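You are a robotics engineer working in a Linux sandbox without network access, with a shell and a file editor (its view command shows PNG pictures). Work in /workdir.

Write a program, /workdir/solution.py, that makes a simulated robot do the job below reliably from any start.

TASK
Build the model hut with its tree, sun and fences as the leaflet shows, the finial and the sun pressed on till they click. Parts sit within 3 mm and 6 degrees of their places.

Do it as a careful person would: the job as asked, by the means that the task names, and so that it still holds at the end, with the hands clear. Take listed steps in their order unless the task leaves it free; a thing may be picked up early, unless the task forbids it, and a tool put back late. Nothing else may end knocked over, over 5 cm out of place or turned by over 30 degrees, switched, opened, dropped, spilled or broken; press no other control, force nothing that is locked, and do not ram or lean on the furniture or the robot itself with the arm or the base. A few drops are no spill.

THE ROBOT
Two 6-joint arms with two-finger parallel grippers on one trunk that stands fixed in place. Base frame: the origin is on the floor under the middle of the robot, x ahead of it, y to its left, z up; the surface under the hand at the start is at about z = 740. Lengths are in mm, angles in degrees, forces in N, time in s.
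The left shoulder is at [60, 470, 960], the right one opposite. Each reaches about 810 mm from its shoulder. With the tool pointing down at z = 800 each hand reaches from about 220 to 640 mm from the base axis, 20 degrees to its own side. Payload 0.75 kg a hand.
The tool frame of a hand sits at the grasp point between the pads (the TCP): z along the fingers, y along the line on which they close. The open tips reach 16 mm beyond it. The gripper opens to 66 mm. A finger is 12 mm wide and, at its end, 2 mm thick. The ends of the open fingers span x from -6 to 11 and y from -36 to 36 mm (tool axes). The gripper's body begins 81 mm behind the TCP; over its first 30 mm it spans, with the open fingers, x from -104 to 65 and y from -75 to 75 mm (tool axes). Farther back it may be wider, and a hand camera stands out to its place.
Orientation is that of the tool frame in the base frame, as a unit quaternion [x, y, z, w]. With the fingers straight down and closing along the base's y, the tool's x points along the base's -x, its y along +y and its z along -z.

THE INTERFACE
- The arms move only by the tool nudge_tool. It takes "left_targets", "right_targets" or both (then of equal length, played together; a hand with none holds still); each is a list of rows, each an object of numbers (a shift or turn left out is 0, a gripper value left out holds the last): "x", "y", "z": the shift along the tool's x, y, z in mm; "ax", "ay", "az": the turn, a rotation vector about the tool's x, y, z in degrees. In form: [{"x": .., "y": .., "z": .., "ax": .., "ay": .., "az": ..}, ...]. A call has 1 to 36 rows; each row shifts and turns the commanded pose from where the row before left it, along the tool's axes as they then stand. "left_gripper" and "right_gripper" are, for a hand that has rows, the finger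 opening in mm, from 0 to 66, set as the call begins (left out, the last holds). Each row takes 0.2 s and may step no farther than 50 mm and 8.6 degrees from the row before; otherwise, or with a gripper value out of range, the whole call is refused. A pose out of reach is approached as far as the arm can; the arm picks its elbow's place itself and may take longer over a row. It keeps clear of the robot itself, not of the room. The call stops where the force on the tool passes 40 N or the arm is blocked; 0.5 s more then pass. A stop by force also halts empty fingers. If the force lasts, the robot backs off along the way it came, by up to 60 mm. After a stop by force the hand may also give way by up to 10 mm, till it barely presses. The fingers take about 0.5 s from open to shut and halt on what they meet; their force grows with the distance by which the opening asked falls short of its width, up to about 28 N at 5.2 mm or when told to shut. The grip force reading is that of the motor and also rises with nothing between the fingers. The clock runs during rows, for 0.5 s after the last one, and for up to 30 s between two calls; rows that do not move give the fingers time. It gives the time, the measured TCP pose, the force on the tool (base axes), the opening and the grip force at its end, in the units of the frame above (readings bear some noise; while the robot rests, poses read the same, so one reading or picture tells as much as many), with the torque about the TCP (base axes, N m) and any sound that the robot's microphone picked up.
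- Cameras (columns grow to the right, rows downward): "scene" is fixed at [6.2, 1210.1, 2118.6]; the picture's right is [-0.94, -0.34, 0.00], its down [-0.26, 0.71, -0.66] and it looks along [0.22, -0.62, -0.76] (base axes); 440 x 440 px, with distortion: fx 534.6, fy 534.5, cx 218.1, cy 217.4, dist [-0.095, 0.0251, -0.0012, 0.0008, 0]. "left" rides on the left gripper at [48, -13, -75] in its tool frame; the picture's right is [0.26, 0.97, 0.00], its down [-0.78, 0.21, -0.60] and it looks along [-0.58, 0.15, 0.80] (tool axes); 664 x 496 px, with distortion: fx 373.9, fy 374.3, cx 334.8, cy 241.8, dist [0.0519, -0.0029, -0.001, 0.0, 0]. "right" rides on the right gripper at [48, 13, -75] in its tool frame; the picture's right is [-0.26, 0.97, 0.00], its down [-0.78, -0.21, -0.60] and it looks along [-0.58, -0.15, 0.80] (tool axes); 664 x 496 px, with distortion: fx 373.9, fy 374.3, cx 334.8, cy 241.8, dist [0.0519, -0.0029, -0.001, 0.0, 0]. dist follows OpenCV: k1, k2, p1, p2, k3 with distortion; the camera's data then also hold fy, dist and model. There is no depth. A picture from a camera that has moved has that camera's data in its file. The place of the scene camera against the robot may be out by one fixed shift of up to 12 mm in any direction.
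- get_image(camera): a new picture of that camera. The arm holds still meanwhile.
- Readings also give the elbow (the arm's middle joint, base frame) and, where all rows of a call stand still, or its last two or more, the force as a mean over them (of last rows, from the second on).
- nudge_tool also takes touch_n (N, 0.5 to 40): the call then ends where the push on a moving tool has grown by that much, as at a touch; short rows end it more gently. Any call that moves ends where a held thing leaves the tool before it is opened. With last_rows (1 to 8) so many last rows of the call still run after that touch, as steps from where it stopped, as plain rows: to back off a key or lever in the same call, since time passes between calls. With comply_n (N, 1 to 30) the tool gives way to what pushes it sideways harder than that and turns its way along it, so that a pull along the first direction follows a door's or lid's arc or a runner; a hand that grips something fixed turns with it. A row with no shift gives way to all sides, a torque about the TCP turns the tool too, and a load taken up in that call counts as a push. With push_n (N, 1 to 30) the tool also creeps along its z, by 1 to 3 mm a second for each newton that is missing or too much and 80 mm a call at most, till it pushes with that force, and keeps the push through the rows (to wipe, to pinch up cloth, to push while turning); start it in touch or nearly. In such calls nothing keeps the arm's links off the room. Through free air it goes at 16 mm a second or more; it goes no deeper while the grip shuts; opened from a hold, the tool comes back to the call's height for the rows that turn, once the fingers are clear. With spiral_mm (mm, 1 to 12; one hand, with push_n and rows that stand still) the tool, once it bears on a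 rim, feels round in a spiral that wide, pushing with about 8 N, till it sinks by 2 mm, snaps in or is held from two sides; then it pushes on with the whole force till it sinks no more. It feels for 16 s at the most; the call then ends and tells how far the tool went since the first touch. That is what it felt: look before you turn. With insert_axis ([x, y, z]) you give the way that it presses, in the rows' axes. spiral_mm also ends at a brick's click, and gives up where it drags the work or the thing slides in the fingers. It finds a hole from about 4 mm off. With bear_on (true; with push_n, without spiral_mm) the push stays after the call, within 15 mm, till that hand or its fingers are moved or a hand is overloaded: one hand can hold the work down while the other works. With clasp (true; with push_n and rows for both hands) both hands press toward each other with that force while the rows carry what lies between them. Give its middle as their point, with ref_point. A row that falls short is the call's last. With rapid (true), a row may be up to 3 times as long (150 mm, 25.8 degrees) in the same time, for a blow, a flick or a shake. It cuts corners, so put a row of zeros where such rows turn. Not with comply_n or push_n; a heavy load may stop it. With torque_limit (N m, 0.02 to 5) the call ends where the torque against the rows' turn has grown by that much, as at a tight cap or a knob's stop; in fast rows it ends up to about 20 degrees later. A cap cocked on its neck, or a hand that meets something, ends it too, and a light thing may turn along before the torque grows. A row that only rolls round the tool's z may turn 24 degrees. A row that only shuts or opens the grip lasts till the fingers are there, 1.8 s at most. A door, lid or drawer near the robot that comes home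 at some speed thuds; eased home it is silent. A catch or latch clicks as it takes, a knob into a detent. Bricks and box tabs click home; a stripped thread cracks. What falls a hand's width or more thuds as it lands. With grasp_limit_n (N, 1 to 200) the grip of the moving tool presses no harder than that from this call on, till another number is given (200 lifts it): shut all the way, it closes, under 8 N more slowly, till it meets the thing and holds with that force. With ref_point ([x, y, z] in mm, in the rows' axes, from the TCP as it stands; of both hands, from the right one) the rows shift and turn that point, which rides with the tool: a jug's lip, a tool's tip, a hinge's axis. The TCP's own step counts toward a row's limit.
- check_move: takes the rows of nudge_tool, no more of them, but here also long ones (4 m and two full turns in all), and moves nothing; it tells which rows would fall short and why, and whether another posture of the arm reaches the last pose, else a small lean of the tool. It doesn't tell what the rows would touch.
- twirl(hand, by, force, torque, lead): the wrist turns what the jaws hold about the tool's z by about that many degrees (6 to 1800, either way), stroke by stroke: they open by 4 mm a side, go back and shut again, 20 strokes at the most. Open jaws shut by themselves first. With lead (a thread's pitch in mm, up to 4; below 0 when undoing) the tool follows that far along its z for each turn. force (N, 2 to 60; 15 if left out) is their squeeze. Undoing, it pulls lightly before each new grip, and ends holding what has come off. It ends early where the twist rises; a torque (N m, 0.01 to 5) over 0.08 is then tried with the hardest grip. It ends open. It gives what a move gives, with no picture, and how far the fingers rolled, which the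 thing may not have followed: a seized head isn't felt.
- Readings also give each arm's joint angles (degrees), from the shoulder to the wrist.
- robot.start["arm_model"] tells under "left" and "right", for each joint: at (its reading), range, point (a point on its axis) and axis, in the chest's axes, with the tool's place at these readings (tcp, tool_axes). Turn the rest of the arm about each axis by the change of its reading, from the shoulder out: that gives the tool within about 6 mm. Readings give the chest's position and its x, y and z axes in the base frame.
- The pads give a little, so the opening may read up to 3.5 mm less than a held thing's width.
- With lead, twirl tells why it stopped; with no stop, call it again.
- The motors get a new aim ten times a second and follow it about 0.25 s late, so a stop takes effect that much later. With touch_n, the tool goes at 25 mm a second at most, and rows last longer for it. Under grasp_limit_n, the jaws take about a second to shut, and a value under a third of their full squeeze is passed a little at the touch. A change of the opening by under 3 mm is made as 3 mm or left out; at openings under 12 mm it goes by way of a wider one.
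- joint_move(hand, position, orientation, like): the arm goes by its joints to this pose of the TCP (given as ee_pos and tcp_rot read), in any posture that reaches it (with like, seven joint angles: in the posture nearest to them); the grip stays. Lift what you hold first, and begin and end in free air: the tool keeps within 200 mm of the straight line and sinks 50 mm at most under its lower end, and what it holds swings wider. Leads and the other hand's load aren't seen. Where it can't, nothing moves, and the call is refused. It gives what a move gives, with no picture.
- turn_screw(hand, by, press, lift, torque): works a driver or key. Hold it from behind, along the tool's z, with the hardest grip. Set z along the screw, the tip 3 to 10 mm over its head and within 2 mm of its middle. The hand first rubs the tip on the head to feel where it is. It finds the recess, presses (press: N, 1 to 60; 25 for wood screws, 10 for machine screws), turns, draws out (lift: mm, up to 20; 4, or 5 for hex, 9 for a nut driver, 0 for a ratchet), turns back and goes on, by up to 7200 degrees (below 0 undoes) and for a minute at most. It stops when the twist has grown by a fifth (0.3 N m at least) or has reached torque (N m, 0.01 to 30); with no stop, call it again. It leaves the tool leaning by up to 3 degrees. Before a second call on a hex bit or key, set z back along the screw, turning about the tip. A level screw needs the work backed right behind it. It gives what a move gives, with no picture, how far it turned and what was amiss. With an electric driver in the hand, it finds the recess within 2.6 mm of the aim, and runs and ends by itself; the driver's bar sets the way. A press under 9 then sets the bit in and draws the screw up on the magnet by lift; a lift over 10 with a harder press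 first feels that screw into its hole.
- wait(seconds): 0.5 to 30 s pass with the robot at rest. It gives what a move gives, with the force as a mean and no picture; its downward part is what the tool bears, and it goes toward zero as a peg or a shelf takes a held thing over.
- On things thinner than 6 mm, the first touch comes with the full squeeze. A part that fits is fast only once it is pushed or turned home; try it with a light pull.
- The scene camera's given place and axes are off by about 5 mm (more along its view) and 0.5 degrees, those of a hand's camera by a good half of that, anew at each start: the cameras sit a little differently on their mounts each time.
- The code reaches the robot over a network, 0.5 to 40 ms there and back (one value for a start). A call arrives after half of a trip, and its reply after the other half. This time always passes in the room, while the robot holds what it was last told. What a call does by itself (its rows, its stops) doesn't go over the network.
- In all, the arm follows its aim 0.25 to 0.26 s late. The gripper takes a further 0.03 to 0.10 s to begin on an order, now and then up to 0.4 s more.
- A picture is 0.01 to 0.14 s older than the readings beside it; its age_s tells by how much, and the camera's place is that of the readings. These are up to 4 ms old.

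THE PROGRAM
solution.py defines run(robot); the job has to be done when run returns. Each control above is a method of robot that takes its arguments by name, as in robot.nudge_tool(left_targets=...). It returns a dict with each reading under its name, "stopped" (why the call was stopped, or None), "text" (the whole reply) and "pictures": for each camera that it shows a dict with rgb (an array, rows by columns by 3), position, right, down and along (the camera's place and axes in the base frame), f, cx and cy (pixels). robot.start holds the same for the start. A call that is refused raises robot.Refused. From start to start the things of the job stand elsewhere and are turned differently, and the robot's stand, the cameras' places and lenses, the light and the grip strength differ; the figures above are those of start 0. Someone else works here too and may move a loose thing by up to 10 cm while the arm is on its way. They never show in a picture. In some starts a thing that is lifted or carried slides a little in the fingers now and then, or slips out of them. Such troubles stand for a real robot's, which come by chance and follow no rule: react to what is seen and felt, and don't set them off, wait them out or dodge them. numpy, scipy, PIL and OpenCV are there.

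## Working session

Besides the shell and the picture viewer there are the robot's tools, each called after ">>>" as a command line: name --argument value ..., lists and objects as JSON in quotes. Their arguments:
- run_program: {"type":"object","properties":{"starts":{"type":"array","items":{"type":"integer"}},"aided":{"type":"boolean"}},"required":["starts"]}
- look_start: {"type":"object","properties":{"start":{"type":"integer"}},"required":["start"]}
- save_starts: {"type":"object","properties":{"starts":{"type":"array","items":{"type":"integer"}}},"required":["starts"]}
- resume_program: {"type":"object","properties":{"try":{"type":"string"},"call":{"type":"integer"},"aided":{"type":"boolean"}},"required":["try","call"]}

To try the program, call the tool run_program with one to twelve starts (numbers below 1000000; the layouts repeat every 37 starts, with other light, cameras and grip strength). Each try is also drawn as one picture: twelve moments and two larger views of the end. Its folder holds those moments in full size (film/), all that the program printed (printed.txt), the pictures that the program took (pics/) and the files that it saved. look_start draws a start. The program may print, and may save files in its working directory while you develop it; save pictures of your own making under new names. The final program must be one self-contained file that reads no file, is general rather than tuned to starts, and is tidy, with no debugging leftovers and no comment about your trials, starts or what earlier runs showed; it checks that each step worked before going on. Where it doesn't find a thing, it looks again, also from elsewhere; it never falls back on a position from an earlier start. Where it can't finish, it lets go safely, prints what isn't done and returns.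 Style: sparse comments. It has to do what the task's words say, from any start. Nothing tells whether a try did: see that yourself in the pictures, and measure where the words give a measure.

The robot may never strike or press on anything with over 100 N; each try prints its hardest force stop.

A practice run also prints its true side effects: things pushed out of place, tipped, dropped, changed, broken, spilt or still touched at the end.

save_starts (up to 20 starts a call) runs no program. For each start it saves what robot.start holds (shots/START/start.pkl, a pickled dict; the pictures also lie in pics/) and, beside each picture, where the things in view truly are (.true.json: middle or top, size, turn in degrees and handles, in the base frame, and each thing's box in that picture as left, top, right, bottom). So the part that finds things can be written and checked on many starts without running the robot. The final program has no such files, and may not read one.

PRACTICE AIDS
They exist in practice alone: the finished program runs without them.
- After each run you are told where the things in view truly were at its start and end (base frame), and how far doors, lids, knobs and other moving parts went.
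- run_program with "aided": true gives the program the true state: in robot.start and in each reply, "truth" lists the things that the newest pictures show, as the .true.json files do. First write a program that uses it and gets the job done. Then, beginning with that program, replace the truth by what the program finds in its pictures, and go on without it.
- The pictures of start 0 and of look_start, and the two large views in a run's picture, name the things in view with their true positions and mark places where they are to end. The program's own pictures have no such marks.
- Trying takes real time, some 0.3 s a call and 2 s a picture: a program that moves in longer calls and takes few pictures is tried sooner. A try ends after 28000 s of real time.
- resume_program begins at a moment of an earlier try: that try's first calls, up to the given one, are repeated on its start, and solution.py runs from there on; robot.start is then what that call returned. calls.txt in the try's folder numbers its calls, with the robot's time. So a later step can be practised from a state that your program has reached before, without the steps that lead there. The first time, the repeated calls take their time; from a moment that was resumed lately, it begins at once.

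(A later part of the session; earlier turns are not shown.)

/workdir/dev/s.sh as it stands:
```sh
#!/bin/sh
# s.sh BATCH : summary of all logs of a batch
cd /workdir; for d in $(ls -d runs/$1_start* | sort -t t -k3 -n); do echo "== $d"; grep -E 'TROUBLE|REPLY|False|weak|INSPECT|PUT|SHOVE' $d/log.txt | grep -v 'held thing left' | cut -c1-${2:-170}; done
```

>>> run_program --starts '[22,23,24,25,26,27,28,30]'

```text
start 22: the program ran to its end; ended at 1575 s after 823 calls; force stops 0; side effects: none; picture: runs/030_start22/film.png
truly, at the start (base frame, mm): model lawn middle [496.0, 139.0, 753.0], turned -97.0 degrees; grooved corner post middle [352.0, 529.0, 789.0], turned -90.0 degrees; grooved corner post middle [352.0, 473.0, 789.0], turned -90.0 degrees; grooved corner post middle [352.0, 417.0, 789.0], turned -90.0 degrees; grooved corner post middle [352.0, 361.0, 789.0], turned -90.0 degrees; door wall middle [490.0, 500.0, 783.0], turned -90.0 degrees; window wall middle [490.0, 390.0, 783.0], turned -90.0 degrees; plain wall middle [565.0, 500.0, 783.0], turned -90.0 degrees; plain wall middle [565.0, 390.0, 783.0], turned -90.0 degrees; picket fence middle [418.0, 500.0, 770.0], turned -90.0 degrees; picket fence middle [418.0, 390.0, 770.0], turned -90.0 degrees; large roof tier middle [547.0, -136.0, 772.0], turned -92.0 degrees; medium roof tier middle [393.0, -123.0, 776.0], turned -92.0 degrees; small roof tier middle [376.0, -271.0, 775.0], turned 81.0 degrees; tree trunk middle [460.0, -279.0, 801.0], turned -92.0 degrees; large tree crown middle [518.0, -269.0, 769.0], turned -92.0 degrees
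truly, at the end (base frame, mm): model lawn middle [440.0, 127.0, 753.0], turned -97.0 degrees; grooved corner post middle [423.0, 194.0, 795.0], turned -97.0 degrees; grooved corner post middle [507.0, 184.0, 795.0], turned 173.0 degrees; door wall middle [418.0, 151.0, 801.0], turned -97.0 degrees; plain wall middle [465.0, 189.0, 801.0], turned -6.0 degrees; picket fence middle [369.0, 214.0, 778.0], turned 83.0 degrees; large roof tier middle [459.0, 145.0, 850.0], turned -126.0 degrees; medium roof tier middle [459.0, 146.0, 875.0], turned -141.0 degrees; small roof tier middle [459.0, 147.0, 897.0], turned 0.0 degrees; tree trunk middle [467.0, 15.0, 809.0], turned -112.0 degrees; large tree crown middle [467.0, 16.0, 839.0], turned -36.0 degrees; small tree crown middle [467.0, 15.0, 863.0], turned -50.0 degrees; wooden sun middle [526.0, 246.0, 909.0], turned 105.0 degrees; hut wall board middle [460.0, 445.0, 749.0], turned -90.0 degrees
The model is built.

start 23: the program ran to its end; ended at 1423 s after 759 calls; force stops 0; side effects: none; picture: runs/030_start23/film.png
truly, at the start (base frame, mm): model lawn middle [399.0, 65.0, 753.0], turned -92.0 degrees; grooved corner post middle [312.0, 481.0, 789.0], turned -97.0 degrees; grooved corner post middle [306.0, 426.0, 789.0], turned -97.0 degrees; grooved corner post middle [299.0, 370.0, 789.0], turned -97.0 degrees; grooved corner post middle [293.0, 315.0, 789.0], turned -97.0 degrees; door wall middle [446.0, 436.0, 783.0], turned -97.0 degrees; window wall middle [433.0, 327.0, 783.0], turned -97.0 degrees; plain wall middle [520.0, 428.0, 783.0], turned -97.0 degrees; plain wall middle [508.0, 318.0, 783.0], turned -97.0 degrees; picket fence middle [374.0, 445.0,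 770.0], turned -97.0 degrees; picket fence middle [362.0, 336.0, 770.0], turned -97.0 degrees; large roof tier middle [496.0, -185.0, 772.0], turned -88.0 degrees; medium roof tier middle [342.0, -183.0, 776.0], turned -88.0 degrees; small roof tier middle [323.0, -339.0, 775.0], turned 55.0 degrees; tree trunk middle [420.0, -334.0, 801.0], turned -88.0 degrees; large tree crown middle [477.0, -320.0, 769.0], turned -88.0 degrees
truly, at the end (base frame, mm): model lawn middle [319.0, 65.0, 753.0], turned -91.0 degrees; grooved corner post middle [294.0, 45.0, 795.0], turned -1.0 degrees; grooved corner post middle [295.0, 130.0, 795.0], turned -91.0 degrees; door wall middle [295.0, 87.0, 801.0], turned -91.0 degrees; picket fence middle [240.0, 144.0, 778.0], turned 89.0 degrees; picket fence middle [238.0, 32.0, 778.0], turned 89.0 degrees; large roof tier middle [336.0, 87.0, 850.0], turned -91.0 degrees; medium roof tier middle [336.0, 87.0, 875.0], turned -16.0 degrees; small roof tier middle [336.0, 88.0, 897.0], turned 175.0 degrees; tree trunk middle [357.0, -43.0, 809.0], turned -18.0 degrees; large tree crown middle [358.0, -43.0, 839.0], turned -46.0 degrees; small tree crown middle [358.0, -43.0, 863.0], turned -86.0 degrees; sun pole middle [392.0, 193.0, 829.0], turned -123.0 degrees; roof finial middle [336.0, 88.0, 912.0], turned 14.0 degrees; hut wall board middle [410.0, 385.0, 749.0], turned -97.0 degrees; hut roof board middle [424.0, -234.0, 749.0], turned -88.0 degrees
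The model is built.

start 24: the program ran to its end; ended at 1531 s after 825 calls; force stops 0; side effects: none; picture: runs/030_start24/film.png
truly, at the start (base frame, mm): model lawn middle [509.0, 74.0, 753.0], turned -148.0 degrees; grooved corner post middle [397.0, 508.0, 789.0], turned -95.0 degrees; grooved corner post middle [393.0, 452.0, 789.0], turned -95.0 degrees; grooved corner post middle [388.0, 396.0, 789.0], turned -95.0 degrees; grooved corner post middle [384.0, 341.0, 789.0], turned -95.0 degrees; door wall middle [532.0, 468.0, 783.0], turned -95.0 degrees; window wall middle [524.0, 358.0, 783.0], turned -95.0 degrees; plain wall middle [607.0, 462.0, 783.0], turned -95.0 degrees; plain wall middle [598.0, 353.0, 783.0], turned -95.0 degrees; picket fence middle [461.0, 474.0, 770.0], turned -95.0 degrees; picket fence middle [452.0, 364.0, 770.0], turned -95.0 degrees; large roof tier middle [594.0, -189.0, 772.0], turned -90.0 degrees; medium roof tier middle [440.0, -182.0, 776.0], turned -90.0 degrees; small roof tier middle [422.0, -310.0, 775.0], turned -90.0 degrees; tree trunk middle [512.0, -335.0, 801.0], turned -90.0 degrees; large tree crown middle [570.0, -323.0, 769.0], turned -90.0 degrees
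truly, at the end (base frame, mm): model lawn middle [435.0, 100.0, 753.0], turned -109.0 degrees; grooved corner post middle [406.0, 90.0, 795.0], turned -19.0 degrees; grooved corner post middle [486.0, 61.0, 795.0], turned 70.0 degrees; door wall middle [420.0, 129.0, 801.0], turned -109.0 degrees; window wall middle [445.0, 75.0, 801.0], turned 161.0 degrees; picket fence middle [386.0, 201.0, 778.0], turned 71.0 degrees; picket fence middle [349.0, 95.0, 778.0], turned -109.0 degrees; large roof tier middle [461.0, 115.0, 850.0], turned -110.0 degrees; medium roof tier middle [461.0, 115.0, 875.0], turned -80.0 degrees; small roof tier middle [461.0, 115.0, 897.0], turned 41.0 degrees; tree trunk middle [437.0, -15.0, 809.0], turned -47.0 degrees; large tree crown middle [437.0, -14.0, 839.0], turned -70.0 degrees; small tree crown middle [438.0, -15.0, 863.0], turned -123.0 degrees; sun pole middle [546.0, 197.0, 829.0], turned -112.0 degrees; roof finial middle [461.0, 115.0, 912.0], turned 10.0 degrees; wooden sun middle [546.0, 197.0, 909.0], turned -114.0 degrees
Looking again: the large crown is not where it was.
The model is built.

start 25: the program ran to its end; ended at 1611 s after 922 calls; force stops 1, the hardest at 40 N; side effects: none; picture: runs/030_start25/film.png
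truly, at the start (base frame, mm): model lawn middle [450.0, 51.0, 753.0], turned 160.0 degrees; grooved corner post middle [351.0, 446.0, 789.0], turned -93.0 degrees; grooved corner post middle [348.0, 390.0, 789.0], turned -93.0 degrees; grooved corner post middle [345.0, 334.0, 789.0], turned -93.0 degrees; grooved corner post middle [342.0, 278.0, 789.0], turned -93.0 degrees; door wall middle [487.0, 410.0, 783.0], turned -93.0 degrees; window wall middle [481.0, 300.0, 783.0], turned -93.0 degrees; plain wall middle [562.0, 406.0, 783.0], turned -93.0 degrees; plain wall middle [556.0, 296.0, 783.0], turned -93.0 degrees; picket fence middle [415.0, 414.0, 770.0], turned -93.0 degrees; picket fence middle [409.0, 304.0, 770.0], turned -93.0 degrees; large roof tier middle [536.0, -248.0, 772.0], turned -92.0 degrees; medium roof tier middle [382.0, -235.0, 776.0], turned -92.0 degrees; small roof tier middle [326.0, -411.0, 775.0], turned 179.0 degrees; tree trunk middle [449.0, -391.0, 801.0], turned -92.0 degrees; large tree crown middle [507.0, -381.0, 769.0], turned -92.0 degrees
truly, at the end (base frame, mm): model lawn middle [421.0, 98.0, 753.0], turned 171.0 degrees; grooved corner post middle [405.0, 125.0, 795.0], turned -99.0 degrees; grooved corner post middle [391.0, 42.0, 795.0], turned -10.0 degrees; grooved corner post middle [474.0, 28.0, 795.0], turned 81.0 degrees; window wall middle [398.0, 83.0, 801.0], turned 81.0 degrees; plain wall middle [432.0, 35.0, 801.0], turned 170.0 degrees; picket fence middle [511.0, 164.0, 778.0], turned -9.0 degrees; picket fence middle [401.0, 182.0, 778.0], turned -9.0 degrees; large roof tier middle [439.0, 75.0, 850.0], turned -114.0 degrees; medium roof tier middle [439.0, 76.0, 875.0], turned 172.0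 degrees; small roof tier middle [439.0, 76.0, 897.0], turned -38.0 degrees; tree trunk middle [307.0, 76.0, 809.0], turned -38.0 degrees; large tree crown middle [307.0, 76.0, 839.0], turned -25.0 degrees; small tree crown middle [308.0, 76.0, 863.0], turned 18.0 degrees; sun pole middle [535.0, 6.0, 829.0], turned -99.0 degrees; roof finial middle [439.0, 76.0, 912.0], turned 53.0 degrees
The model is built.

start 26: the program ran to its end; ended at 1620 s after 852 calls; force stops 0; side effects: none; picture: runs/030_start26/film.png
truly, at the start (base frame, mm): model lawn middle [463.0, 160.0, 753.0], turned -12.0 degrees; grooved corner post middle [331.0, 616.0, 789.0], turned -88.0 degrees; grooved corner post middle [333.0, 560.0, 789.0], turned -88.0 degrees; grooved corner post middle [335.0, 505.0, 789.0], turned -88.0 degrees; grooved corner post middle [337.0, 449.0, 789.0], turned -88.0 degrees; door wall middle [470.0, 593.0, 783.0], turned -88.0 degrees; window wall middle [474.0, 483.0, 783.0], turned -88.0 degrees; plain wall middle [545.0, 596.0, 783.0], turned -88.0 degrees; plain wall middle [549.0, 486.0, 783.0], turned -88.0 degrees; picket fence middle [398.0, 590.0, 770.0], turned -88.0 degrees; picket fence middle [402.0, 480.0, 770.0], turned -88.0 degrees; large roof tier middle [536.0, -76.0, 772.0], turned -91.0 degrees; medium roof tier middle [383.0, -66.0, 776.0], turned -91.0 degrees; small roof tier middle [363.0, -194.0, 775.0], turned -91.0 degrees; tree trunk middle [453.0, -221.0, 801.0], turned -91.0 degrees; large tree crown middle [511.0, -209.0, 769.0], turned -91.0 degrees
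truly, at the end (base frame, mm): model lawn middle [432.0, 201.0, 753.0], turned -12.0 degrees; grooved corner post middle [447.0, 173.0, 795.0], turned 78.0 degrees; grooved corner post middle [365.0, 190.0, 795.0], turned -12.0 degrees; door wall middle [405.0, 182.0, 801.0], turned -12.0 degrees; picket fence middle [339.0, 139.0, 778.0], turned 168.0 degrees; picket fence middle [450.0, 116.0, 778.0], turned 168.0 degrees; large roof tier middle [415.0, 224.0, 851.0], turned 33.0 degrees; medium roof tier middle [415.0, 224.0, 876.0], turned -57.0 degrees; small roof tier middle [415.0, 224.0, 898.0], turned -73.0 degrees; tree trunk middle [546.0, 218.0, 809.0], turned -40.0 degrees; large tree crown middle [546.0, 218.0, 839.0], turned -26.0 degrees; small tree crown middle [546.0, 218.0, 863.0], turned -49.0 degrees; sun pole middle [321.0, 297.0, 829.0], turned -130.0 degrees; roof finial middle [415.0, 224.0, 912.0], turned 62.0 degrees; wooden sun middle [321.0, 297.0, 909.0], turned 30.0 degrees; hut wall board middle [442.0, 537.0, 749.0], turned -88.0 degrees
The model is built.

start 27: the program ran to its end; ended at 1598 s after 861 calls; force stops 0; side effects: none; picture: runs/030_start27/film.png
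truly, at the start (base frame, mm): model lawn middle [451.0, 94.0, 753.0], turned 6.0 degrees; grooved corner post middle [345.0, 529.0, 789.0], turned -94.0 degrees; grooved corner post middle [341.0, 474.0, 789.0], turned -94.0 degrees; grooved corner post middle [337.0, 418.0, 789.0], turned -94.0 degrees; grooved corner post middle [333.0, 362.0, 789.0], turned -94.0 degrees; door wall middle [480.0, 491.0, 783.0], turned -94.0 degrees; window wall middle [473.0, 381.0, 783.0], turned -94.0 degrees; plain wall middle [555.0, 486.0, 783.0], turned -94.0 degrees; plain wall middle [548.0, 376.0, 783.0], turned -94.0 degrees; picket fence middle [408.0, 496.0, 770.0], turned -94.0 degrees; picket fence middle [401.0, 386.0, 770.0], turned -94.0 degrees; large roof tier middle [542.0, -158.0, 772.0], turned -92.0 degrees; medium roof tier middle [388.0, -145.0, 776.0], turned -92.0 degrees; small roof tier middle [366.0, -272.0, 775.0], turned -92.0 degrees; tree trunk middle [455.0, -301.0, 801.0], turned -92.0 degrees; large tree crown middle [516.0, -317.0, 769.0], turned 85.0 degrees
truly, at the end (base frame, mm): model lawn middle [409.0, 174.0, 753.0], turned 5.0 degrees; grooved corner post middle [432.0, 152.0, 795.0], turned 95.0 degrees; grooved corner post middle [424.0, 236.0, 795.0], turned -175.0 degrees; grooved corner post middle [340.0, 228.0, 795.0], turned -85.0 degrees; door wall middle [390.0, 148.0, 801.0], turned 5.0 degrees; plain wall middle [344.0, 187.0, 801.0], turned -85.0 degrees; plain wall middle [381.0, 232.0, 801.0], turned -175.0 degrees; picket fence middle [338.0, 87.0, 778.0], turned 5.0 degrees; picket fence middle [450.0, 97.0, 778.0], turned 5.0 degrees; large roof tier middle [385.0, 189.0, 850.0], turned -7.0 degrees; medium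 roof tier middle [385.0, 189.0, 876.0], turned 22.0 degrees; small roof tier middle [385.0, 190.0, 898.0], turned 52.0 degrees; tree trunk middle [513.0, 224.0, 809.0], turned -9.0 degrees; large tree crown middle [513.0, 224.0, 839.0], turned 163.0 degrees; small tree crown middle [513.0, 224.0, 863.0], turned -27.0 degrees; sun pole middle [275.0, 234.0, 829.0], turned -160.0 degrees
The model is built.

start 28: the program ran to its end; ended at 1537 s after 836 calls; force stops 0; side effects: none; picture: runs/030_start28/film.png
truly, at the start (base frame, mm): model lawn middle [521.0, 129.0, 753.0], turned -91.0 degrees; grooved corner post middle [350.0, 579.0, 789.0], turned -89.0 degrees; grooved corner post middle [351.0, 523.0, 789.0], turned -89.0 degrees; grooved corner post middle [351.0, 467.0, 789.0], turned -89.0 degrees; grooved corner post middle [352.0, 411.0, 789.0], turned -89.0 degrees; door wall middle [488.0, 552.0, 783.0], turned -89.0 degrees; window wall middle [490.0, 442.0, 783.0], turned -89.0 degrees; plain wall middle [563.0, 553.0, 783.0], turned -89.0 degrees; plain wall middle [565.0, 443.0, 783.0], turned -89.0 degrees; picket fence middle [416.0, 551.0, 770.0], turned -89.0 degrees; picket fence middle [418.0, 441.0, 770.0], turned -89.0 degrees; large roof tier middle [534.0, -130.0, 772.0], turned -93.0 degrees; medium roof tier middle [381.0, -115.0, 776.0], turned -93.0 degrees; small roof tier middle [357.0, -242.0, 775.0], turned -93.0 degrees; tree trunk middle [446.0, -272.0, 801.0], turned -93.0 degrees; large tree crown middle [509.0, -275.0, 769.0], turned -8.0 degrees
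truly, at the end (base frame, mm): model lawn middle [368.0, 129.0, 753.0], turned -91.0 degrees; grooved corner post middle [343.0, 109.0, 795.0], turned -1.0 degrees; grooved corner post middle [345.0, 194.0, 795.0], turned -91.0 degrees; grooved corner post middle [429.0, 192.0, 795.0], turned 179.0 degrees; door wall middle [344.0, 151.0, 801.0], turned -91.0 degrees; window wall middle [386.0, 108.0, 801.0], turned 179.0 degrees; plain wall middle [386.0, 193.0, 801.0], turned -1.0 degrees; picket fence middle [289.0, 208.0, 778.0], turned 89.0 degrees; picket fence middle [287.0, 96.0, 778.0], turned -91.0 degrees; large roof tier middle [385.0, 150.0, 850.0], turned -120.0 degrees; medium roof tier middle [385.0, 150.0, 875.0], turned -44.0 degrees; small roof tier middle [385.0, 150.0, 897.0], turned 29.0 degrees; large tree crown middle [405.0, 21.0, 839.0], turned 24.0 degrees; small tree crown middle [406.0, 20.0, 863.0], turned -174.0 degrees; sun pole middle [442.0, 256.0, 829.0], turned 179.0 degrees; roof finial middle [385.0, 150.0, 912.0], turned 45.0 degrees
The model is built.

start 30: the program ran to its end; ended at 1669 s after 909 calls; force stops 0; side effects: none; picture: runs/030_start30/film.png
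truly, at the start (base frame, mm): model lawn middle [449.0, 128.0, 753.0], turned 78.0 degrees; grooved corner post middle [290.0, 550.0, 789.0], turned -89.0 degrees; grooved corner post middle [291.0, 494.0, 789.0], turned -89.0 degrees; grooved corner post middle [292.0, 438.0, 789.0], turned -89.0 degrees; grooved corner post middle [293.0, 382.0, 789.0], turned -89.0 degrees; door wall middle [428.0, 523.0, 783.0], turned -89.0 degrees; window wall middle [430.0, 414.0, 783.0], turned -89.0 degrees; plain wall middle [503.0, 525.0, 783.0], turned -89.0 degrees; plain wall middle [505.0, 415.0, 783.0], turned -89.0 degrees; picket fence middle [356.0, 522.0, 770.0], turned -89.0 degrees; picket fence middle [358.0, 412.0, 770.0], turned -89.0 degrees; large roof tier middle [492.0, -157.0, 772.0], turned -91.0 degrees; medium roof tier middle [338.0, -146.0, 776.0], turned -91.0 degrees; small roof tier middle [318.0, -273.0, 775.0], turned -91.0 degrees; tree trunk middle [407.0, -301.0, 801.0], turned -91.0 degrees; large tree crown middle [465.0, -290.0, 769.0], turned -91.0 degrees
truly, at the end (base frame, mm): model lawn middle [325.0, 129.0, 753.0], turned 85.0 degrees; grooved corner post middle [343.0, 63.0, 795.0], turned 85.0 degrees; grooved corner post middle [259.0, 70.0, 795.0], turned -5.0 degrees; plain wall middle [301.0, 66.0, 801.0], turned -5.0 degrees; picket fence middle [398.0, 45.0, 778.0], turned 85.0 degrees; picket fence middle [408.0, 156.0, 778.0], turned -95.0 degrees; large roof tier middle [305.0, 107.0, 850.0], turned -66.0 degrees; medium roof tier middle [305.0, 108.0, 875.0], turned -111.0 degrees; small roof tier middle [305.0, 108.0, 897.0], turned -156.0 degrees; tree trunk middle [295.0, 240.0, 809.0], turned -6.0 degrees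; large tree crown middle [295.0, 240.0, 839.0], turned 115.0 degrees; small tree crown middle [295.0, 240.0, 863.0], turned 67.0 degrees; sun pole middle [242.0, 8.0, 829.0], turned -157.0 degrees; roof finial middle [305.0, 108.0, 912.0], turned 55.0 degrees; wooden sun middle [242.0, 8.0, 909.0], turned -168.0 degrees; hut wall board middle [400.0, 468.0, 749.0], turned -89.0 degrees
Looking again: the small crown is not where it was.
The model is built.
```

```bash
cd /workdir; dev/s.sh 030 200 | head -150; wc -l src/*.py
```

```text
== runs/030_start22
 113  240  ENTER pos False [1. 1.] [7 7] [ 0.5  -2.57 11.73 -3.19 -1.36 -0.4 ]
 360  609  weak hold 0.59 pic 95
 481  833  SHOVE left [2.65 2.74 0.44]
 498  858  SHOVE left [2.01 1.43 0.74]
 794 1336  SHOVE left [0.38 1.64 0.45]
 822 1376 INSPECT pos:0.17 pos:0.21 pos:0.12 pos:0.09 pw:0.59 pw:0.35 dw:0.19 ww:0.44 lr:0.68 mr:0.81 sr:0.35 fin:0.43 pol:0.32 tru:0.17 lc:0.25 sc:0.15 sun:0.37 fen:0.17 fen:0.05
== runs/030_start23
 418  748  SHOVE left [1.02 1.74 0.23]
 616 1083  ENTER sun False [0.71 0.71] [0 0] [-2.02  0.12 12.07 -0.17  0.54 -0.  ]
 631 1100  ENTER sun False [0.71 0.71] [0 0] [-0.13  1.53 12.    0.44 -0.02  0.  ]
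 717 1236  ENTER fen False [ 1. -1.] [1.25 6.  ] [ 1.8   2.37 10.    0.08 -0.3  -0.66]
 758 1297 INSPECT pos:0.08 pos:0.04 pos:0.24 pos:0.14 pw:0.24 pw:0.21 dw:0.29 ww:0.31 lr:0.38 mr:0.41 sr:0.30 fin:0.39 pol:0.48 tru:0.09 lc:0.22 sc:0.17 sun:0.44 fen:0.15 fen:0.12
== runs/030_start24
  80  202  ENTER pos False [ 1. -1.] [7 7] [ 0.68  0.87 11.08 -0.3   0.1   0.17]
 116  255  ENTER pos False [1. 1.] [7 7] [-1.09  1.22 11.65  0.16  0.06  0.38]
 432  760  SHOVE left [-2.76  2.29 -1.11]
 486  837  weak hold 0.48 pic 120
 589 1013 TROUBLE the large crown is not where it was | close_on < take < fill pic 143
 824 1352 INSPECT pos:0.15 pos:0.19 pos:0.13 pos:0.08 pw:0.19 pw:0.29 dw:0.13 ww:0.12 lr:0.59 mr:0.62 sr:0.54 fin:0.53 pol:0.33 tru:0.12 lc:0.24 sc:0.25 sun:0.41 fen:0.13 fen:0.12
== runs/030_start25
 270  515  ENTER dw False [-1.  1.] [3.5 0. ] [ 1.6   0.03 69.34  0.37 -1.28 -0.65]
 409  751  SHOVE left [-1.2   2.29 -0.03]
 468  849  ENTER fin False [0.71 0.71] [0 0] [-0.5   0.48 15.04  0.15  0.13  0.  ]
 483  865  ENTER fin False [0.71 0.71] [0 0] [ 0.26 -1.86 15.39 -0.93  0.15  0.  ]
 520  931 REPLY stopped in row 3 (left hand): the force on the tool passed its limit at 40 N (the readings are from after the stop); the commanded pose is now the measured one ["left joints allow a tu
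 537  957  SHOVE left [ 1.85  1.56 -0.78]
 663 1146  ENTER sc False [0.71 0.71] [0 0] [-2.12 -3.77 15.51 -1.35  0.06  0.  ]
 801 1355  SHOVE left [-5.36 -3.44 -0.06]
 834 1404  ENTER fen False [-1. -1.] [ 2.5 12. ] [-2.25  2.11 10.79  0.3   1.18 -0.04]
 896 1491  SHOVE left [-0.09  2.17 -0.49]
 921 1525 INSPECT pos:0.12 pos:0.18 pos:0.09 pos:0.19 pw:0.24 pw:0.18 dw:0.32 ww:0.31 lr:0.63 mr:0.63 sr:0.33 fin:0.33 pol:0.32 tru:0.18 lc:0.12 sc:0.25 sun:0.39 fen:0.10 fen:0.14
== runs/030_start26
 826 1318  SHOVE left [-0.73 -2.02  0.49]
 851 1350 INSPECT pos:0.24 pos:0.28 pos:0.15 pos:0.19 pw:0.30 pw:0.31 dw:0.22 ww:0.29 lr:0.63 mr:0.55 sr:0.52 fin:0.48 pol:0.26 tru:0.20 lc:0.10 sc:0.16 sun:0.41 fen:0.18 fen:0.14
== runs/030_start27
 379  605  SHOVE left [ 1.25  2.57 -0.08]
 490  798  SHOVE left [1.92 4.22 0.3 ]
 506  827  SHOVE left [0.79 1.28 0.82]
 777 1224  ENTER fen False [-1. -1.] [1.25 6.  ] [ 0.99 -0.72  9.79  0.13 -0.03 -0.27]
 834 1313  SHOVE left [ 1.56  1.85 -0.2 ]
 860 1348 INSPECT pos:0.14 pos:0.07 pos:0.22 pos:0.15 pw:0.14 pw:0.16 dw:0.31 ww:0.16 lr:0.65 mr:0.58 sr:0.51 fin:0.42 pol:0.15 tru:0.10 lc:0.17 sc:0.14 sun:0.47 fen:0.09 fen:0.18
== runs/030_start28
 425  744  SHOVE left [ 1.83  3.31 -0.35]
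 443  771  SHOVE left [ 2.13  1.78 -0.08]
 516  902  SHOVE left [ 2.37  1.19 -0.09]
 536  932  SHOVE left [ 1.67  1.39 -2.1 ]
 554  959  SHOVE left [ 0.48  0.37 -1.29]
 810 1340  SHOVE left [ 0.95  0.59 -0.19]
 835 1378 INSPECT pos:0.15 pos:0.18 pos:0.16 pos:0.20 pw:0.10 pw:0.18 dw:0.32 ww:0.25 lr:0.66 mr:0.64 sr:0.36 fin:0.51 pol:0.28 tru:0.10 lc:0.20 sc:0.14 sun:0.36 fen:0.20 fen:0.12
== runs/030_start30
 158  335  ENTER pos False [ 1. -1.] [7 7] [ 1.18  3.03 12.16  0.62 -0.16 -0.07]
 202  393  ENTER pw False [-1.  1.] [3.5 0. ] [-2.68 -3.92 70.05 -0.8   0.22  0.09]
 219  422  ENTER pw False [-1. -1.] [3.5 0. ] [ 0.69 -2.2  69.93 -0.6   0.06  0.58]
 309  556  ENTER dw False [-1.  1.] [3.5 0. ] [ 3.14 -1.87 69.14 -0.7  -2.06  0.72]
 535  935  SHOVE left [0.84 3.1  0.24]
 680 1187 TROUBLE the small crown is not where it was | close_on < take < fill pic 176
 908 1539 INSPECT pos:0.27 pos:0.21 pos:0.06 pos:0.15 pw:0.44 pw:0.22 dw:0.18 ww:0.50 lr:0.60 mr:0.58 sr:0.41 fin:0.42 pol:0.21 tru:0.13 lc:0.14 sc:0.15 sun:0.47 fen:0.12 fen:0.15
   235 src/a_geom.py
   131 src/b_parts.py
   267 src/c_arm.py
   461 src/d_vision.py
   168 src/d_weigh.py
   208 src/e_plan.py
   157 src/e_site.py
   188 src/f_look.py
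   155 src/g_hand.py
   241 src/h_mate.py
    95 src/i_job.py
     0 src/t_all.py
    27 src/t_exp.py
    41 src/t_ins.py
    32 src/t_insp.py
    23 src/t_micro.py
     2 src/t_res.py
    33 src/t_survey.py
   128 src/z_debug.py
  2592 total
```

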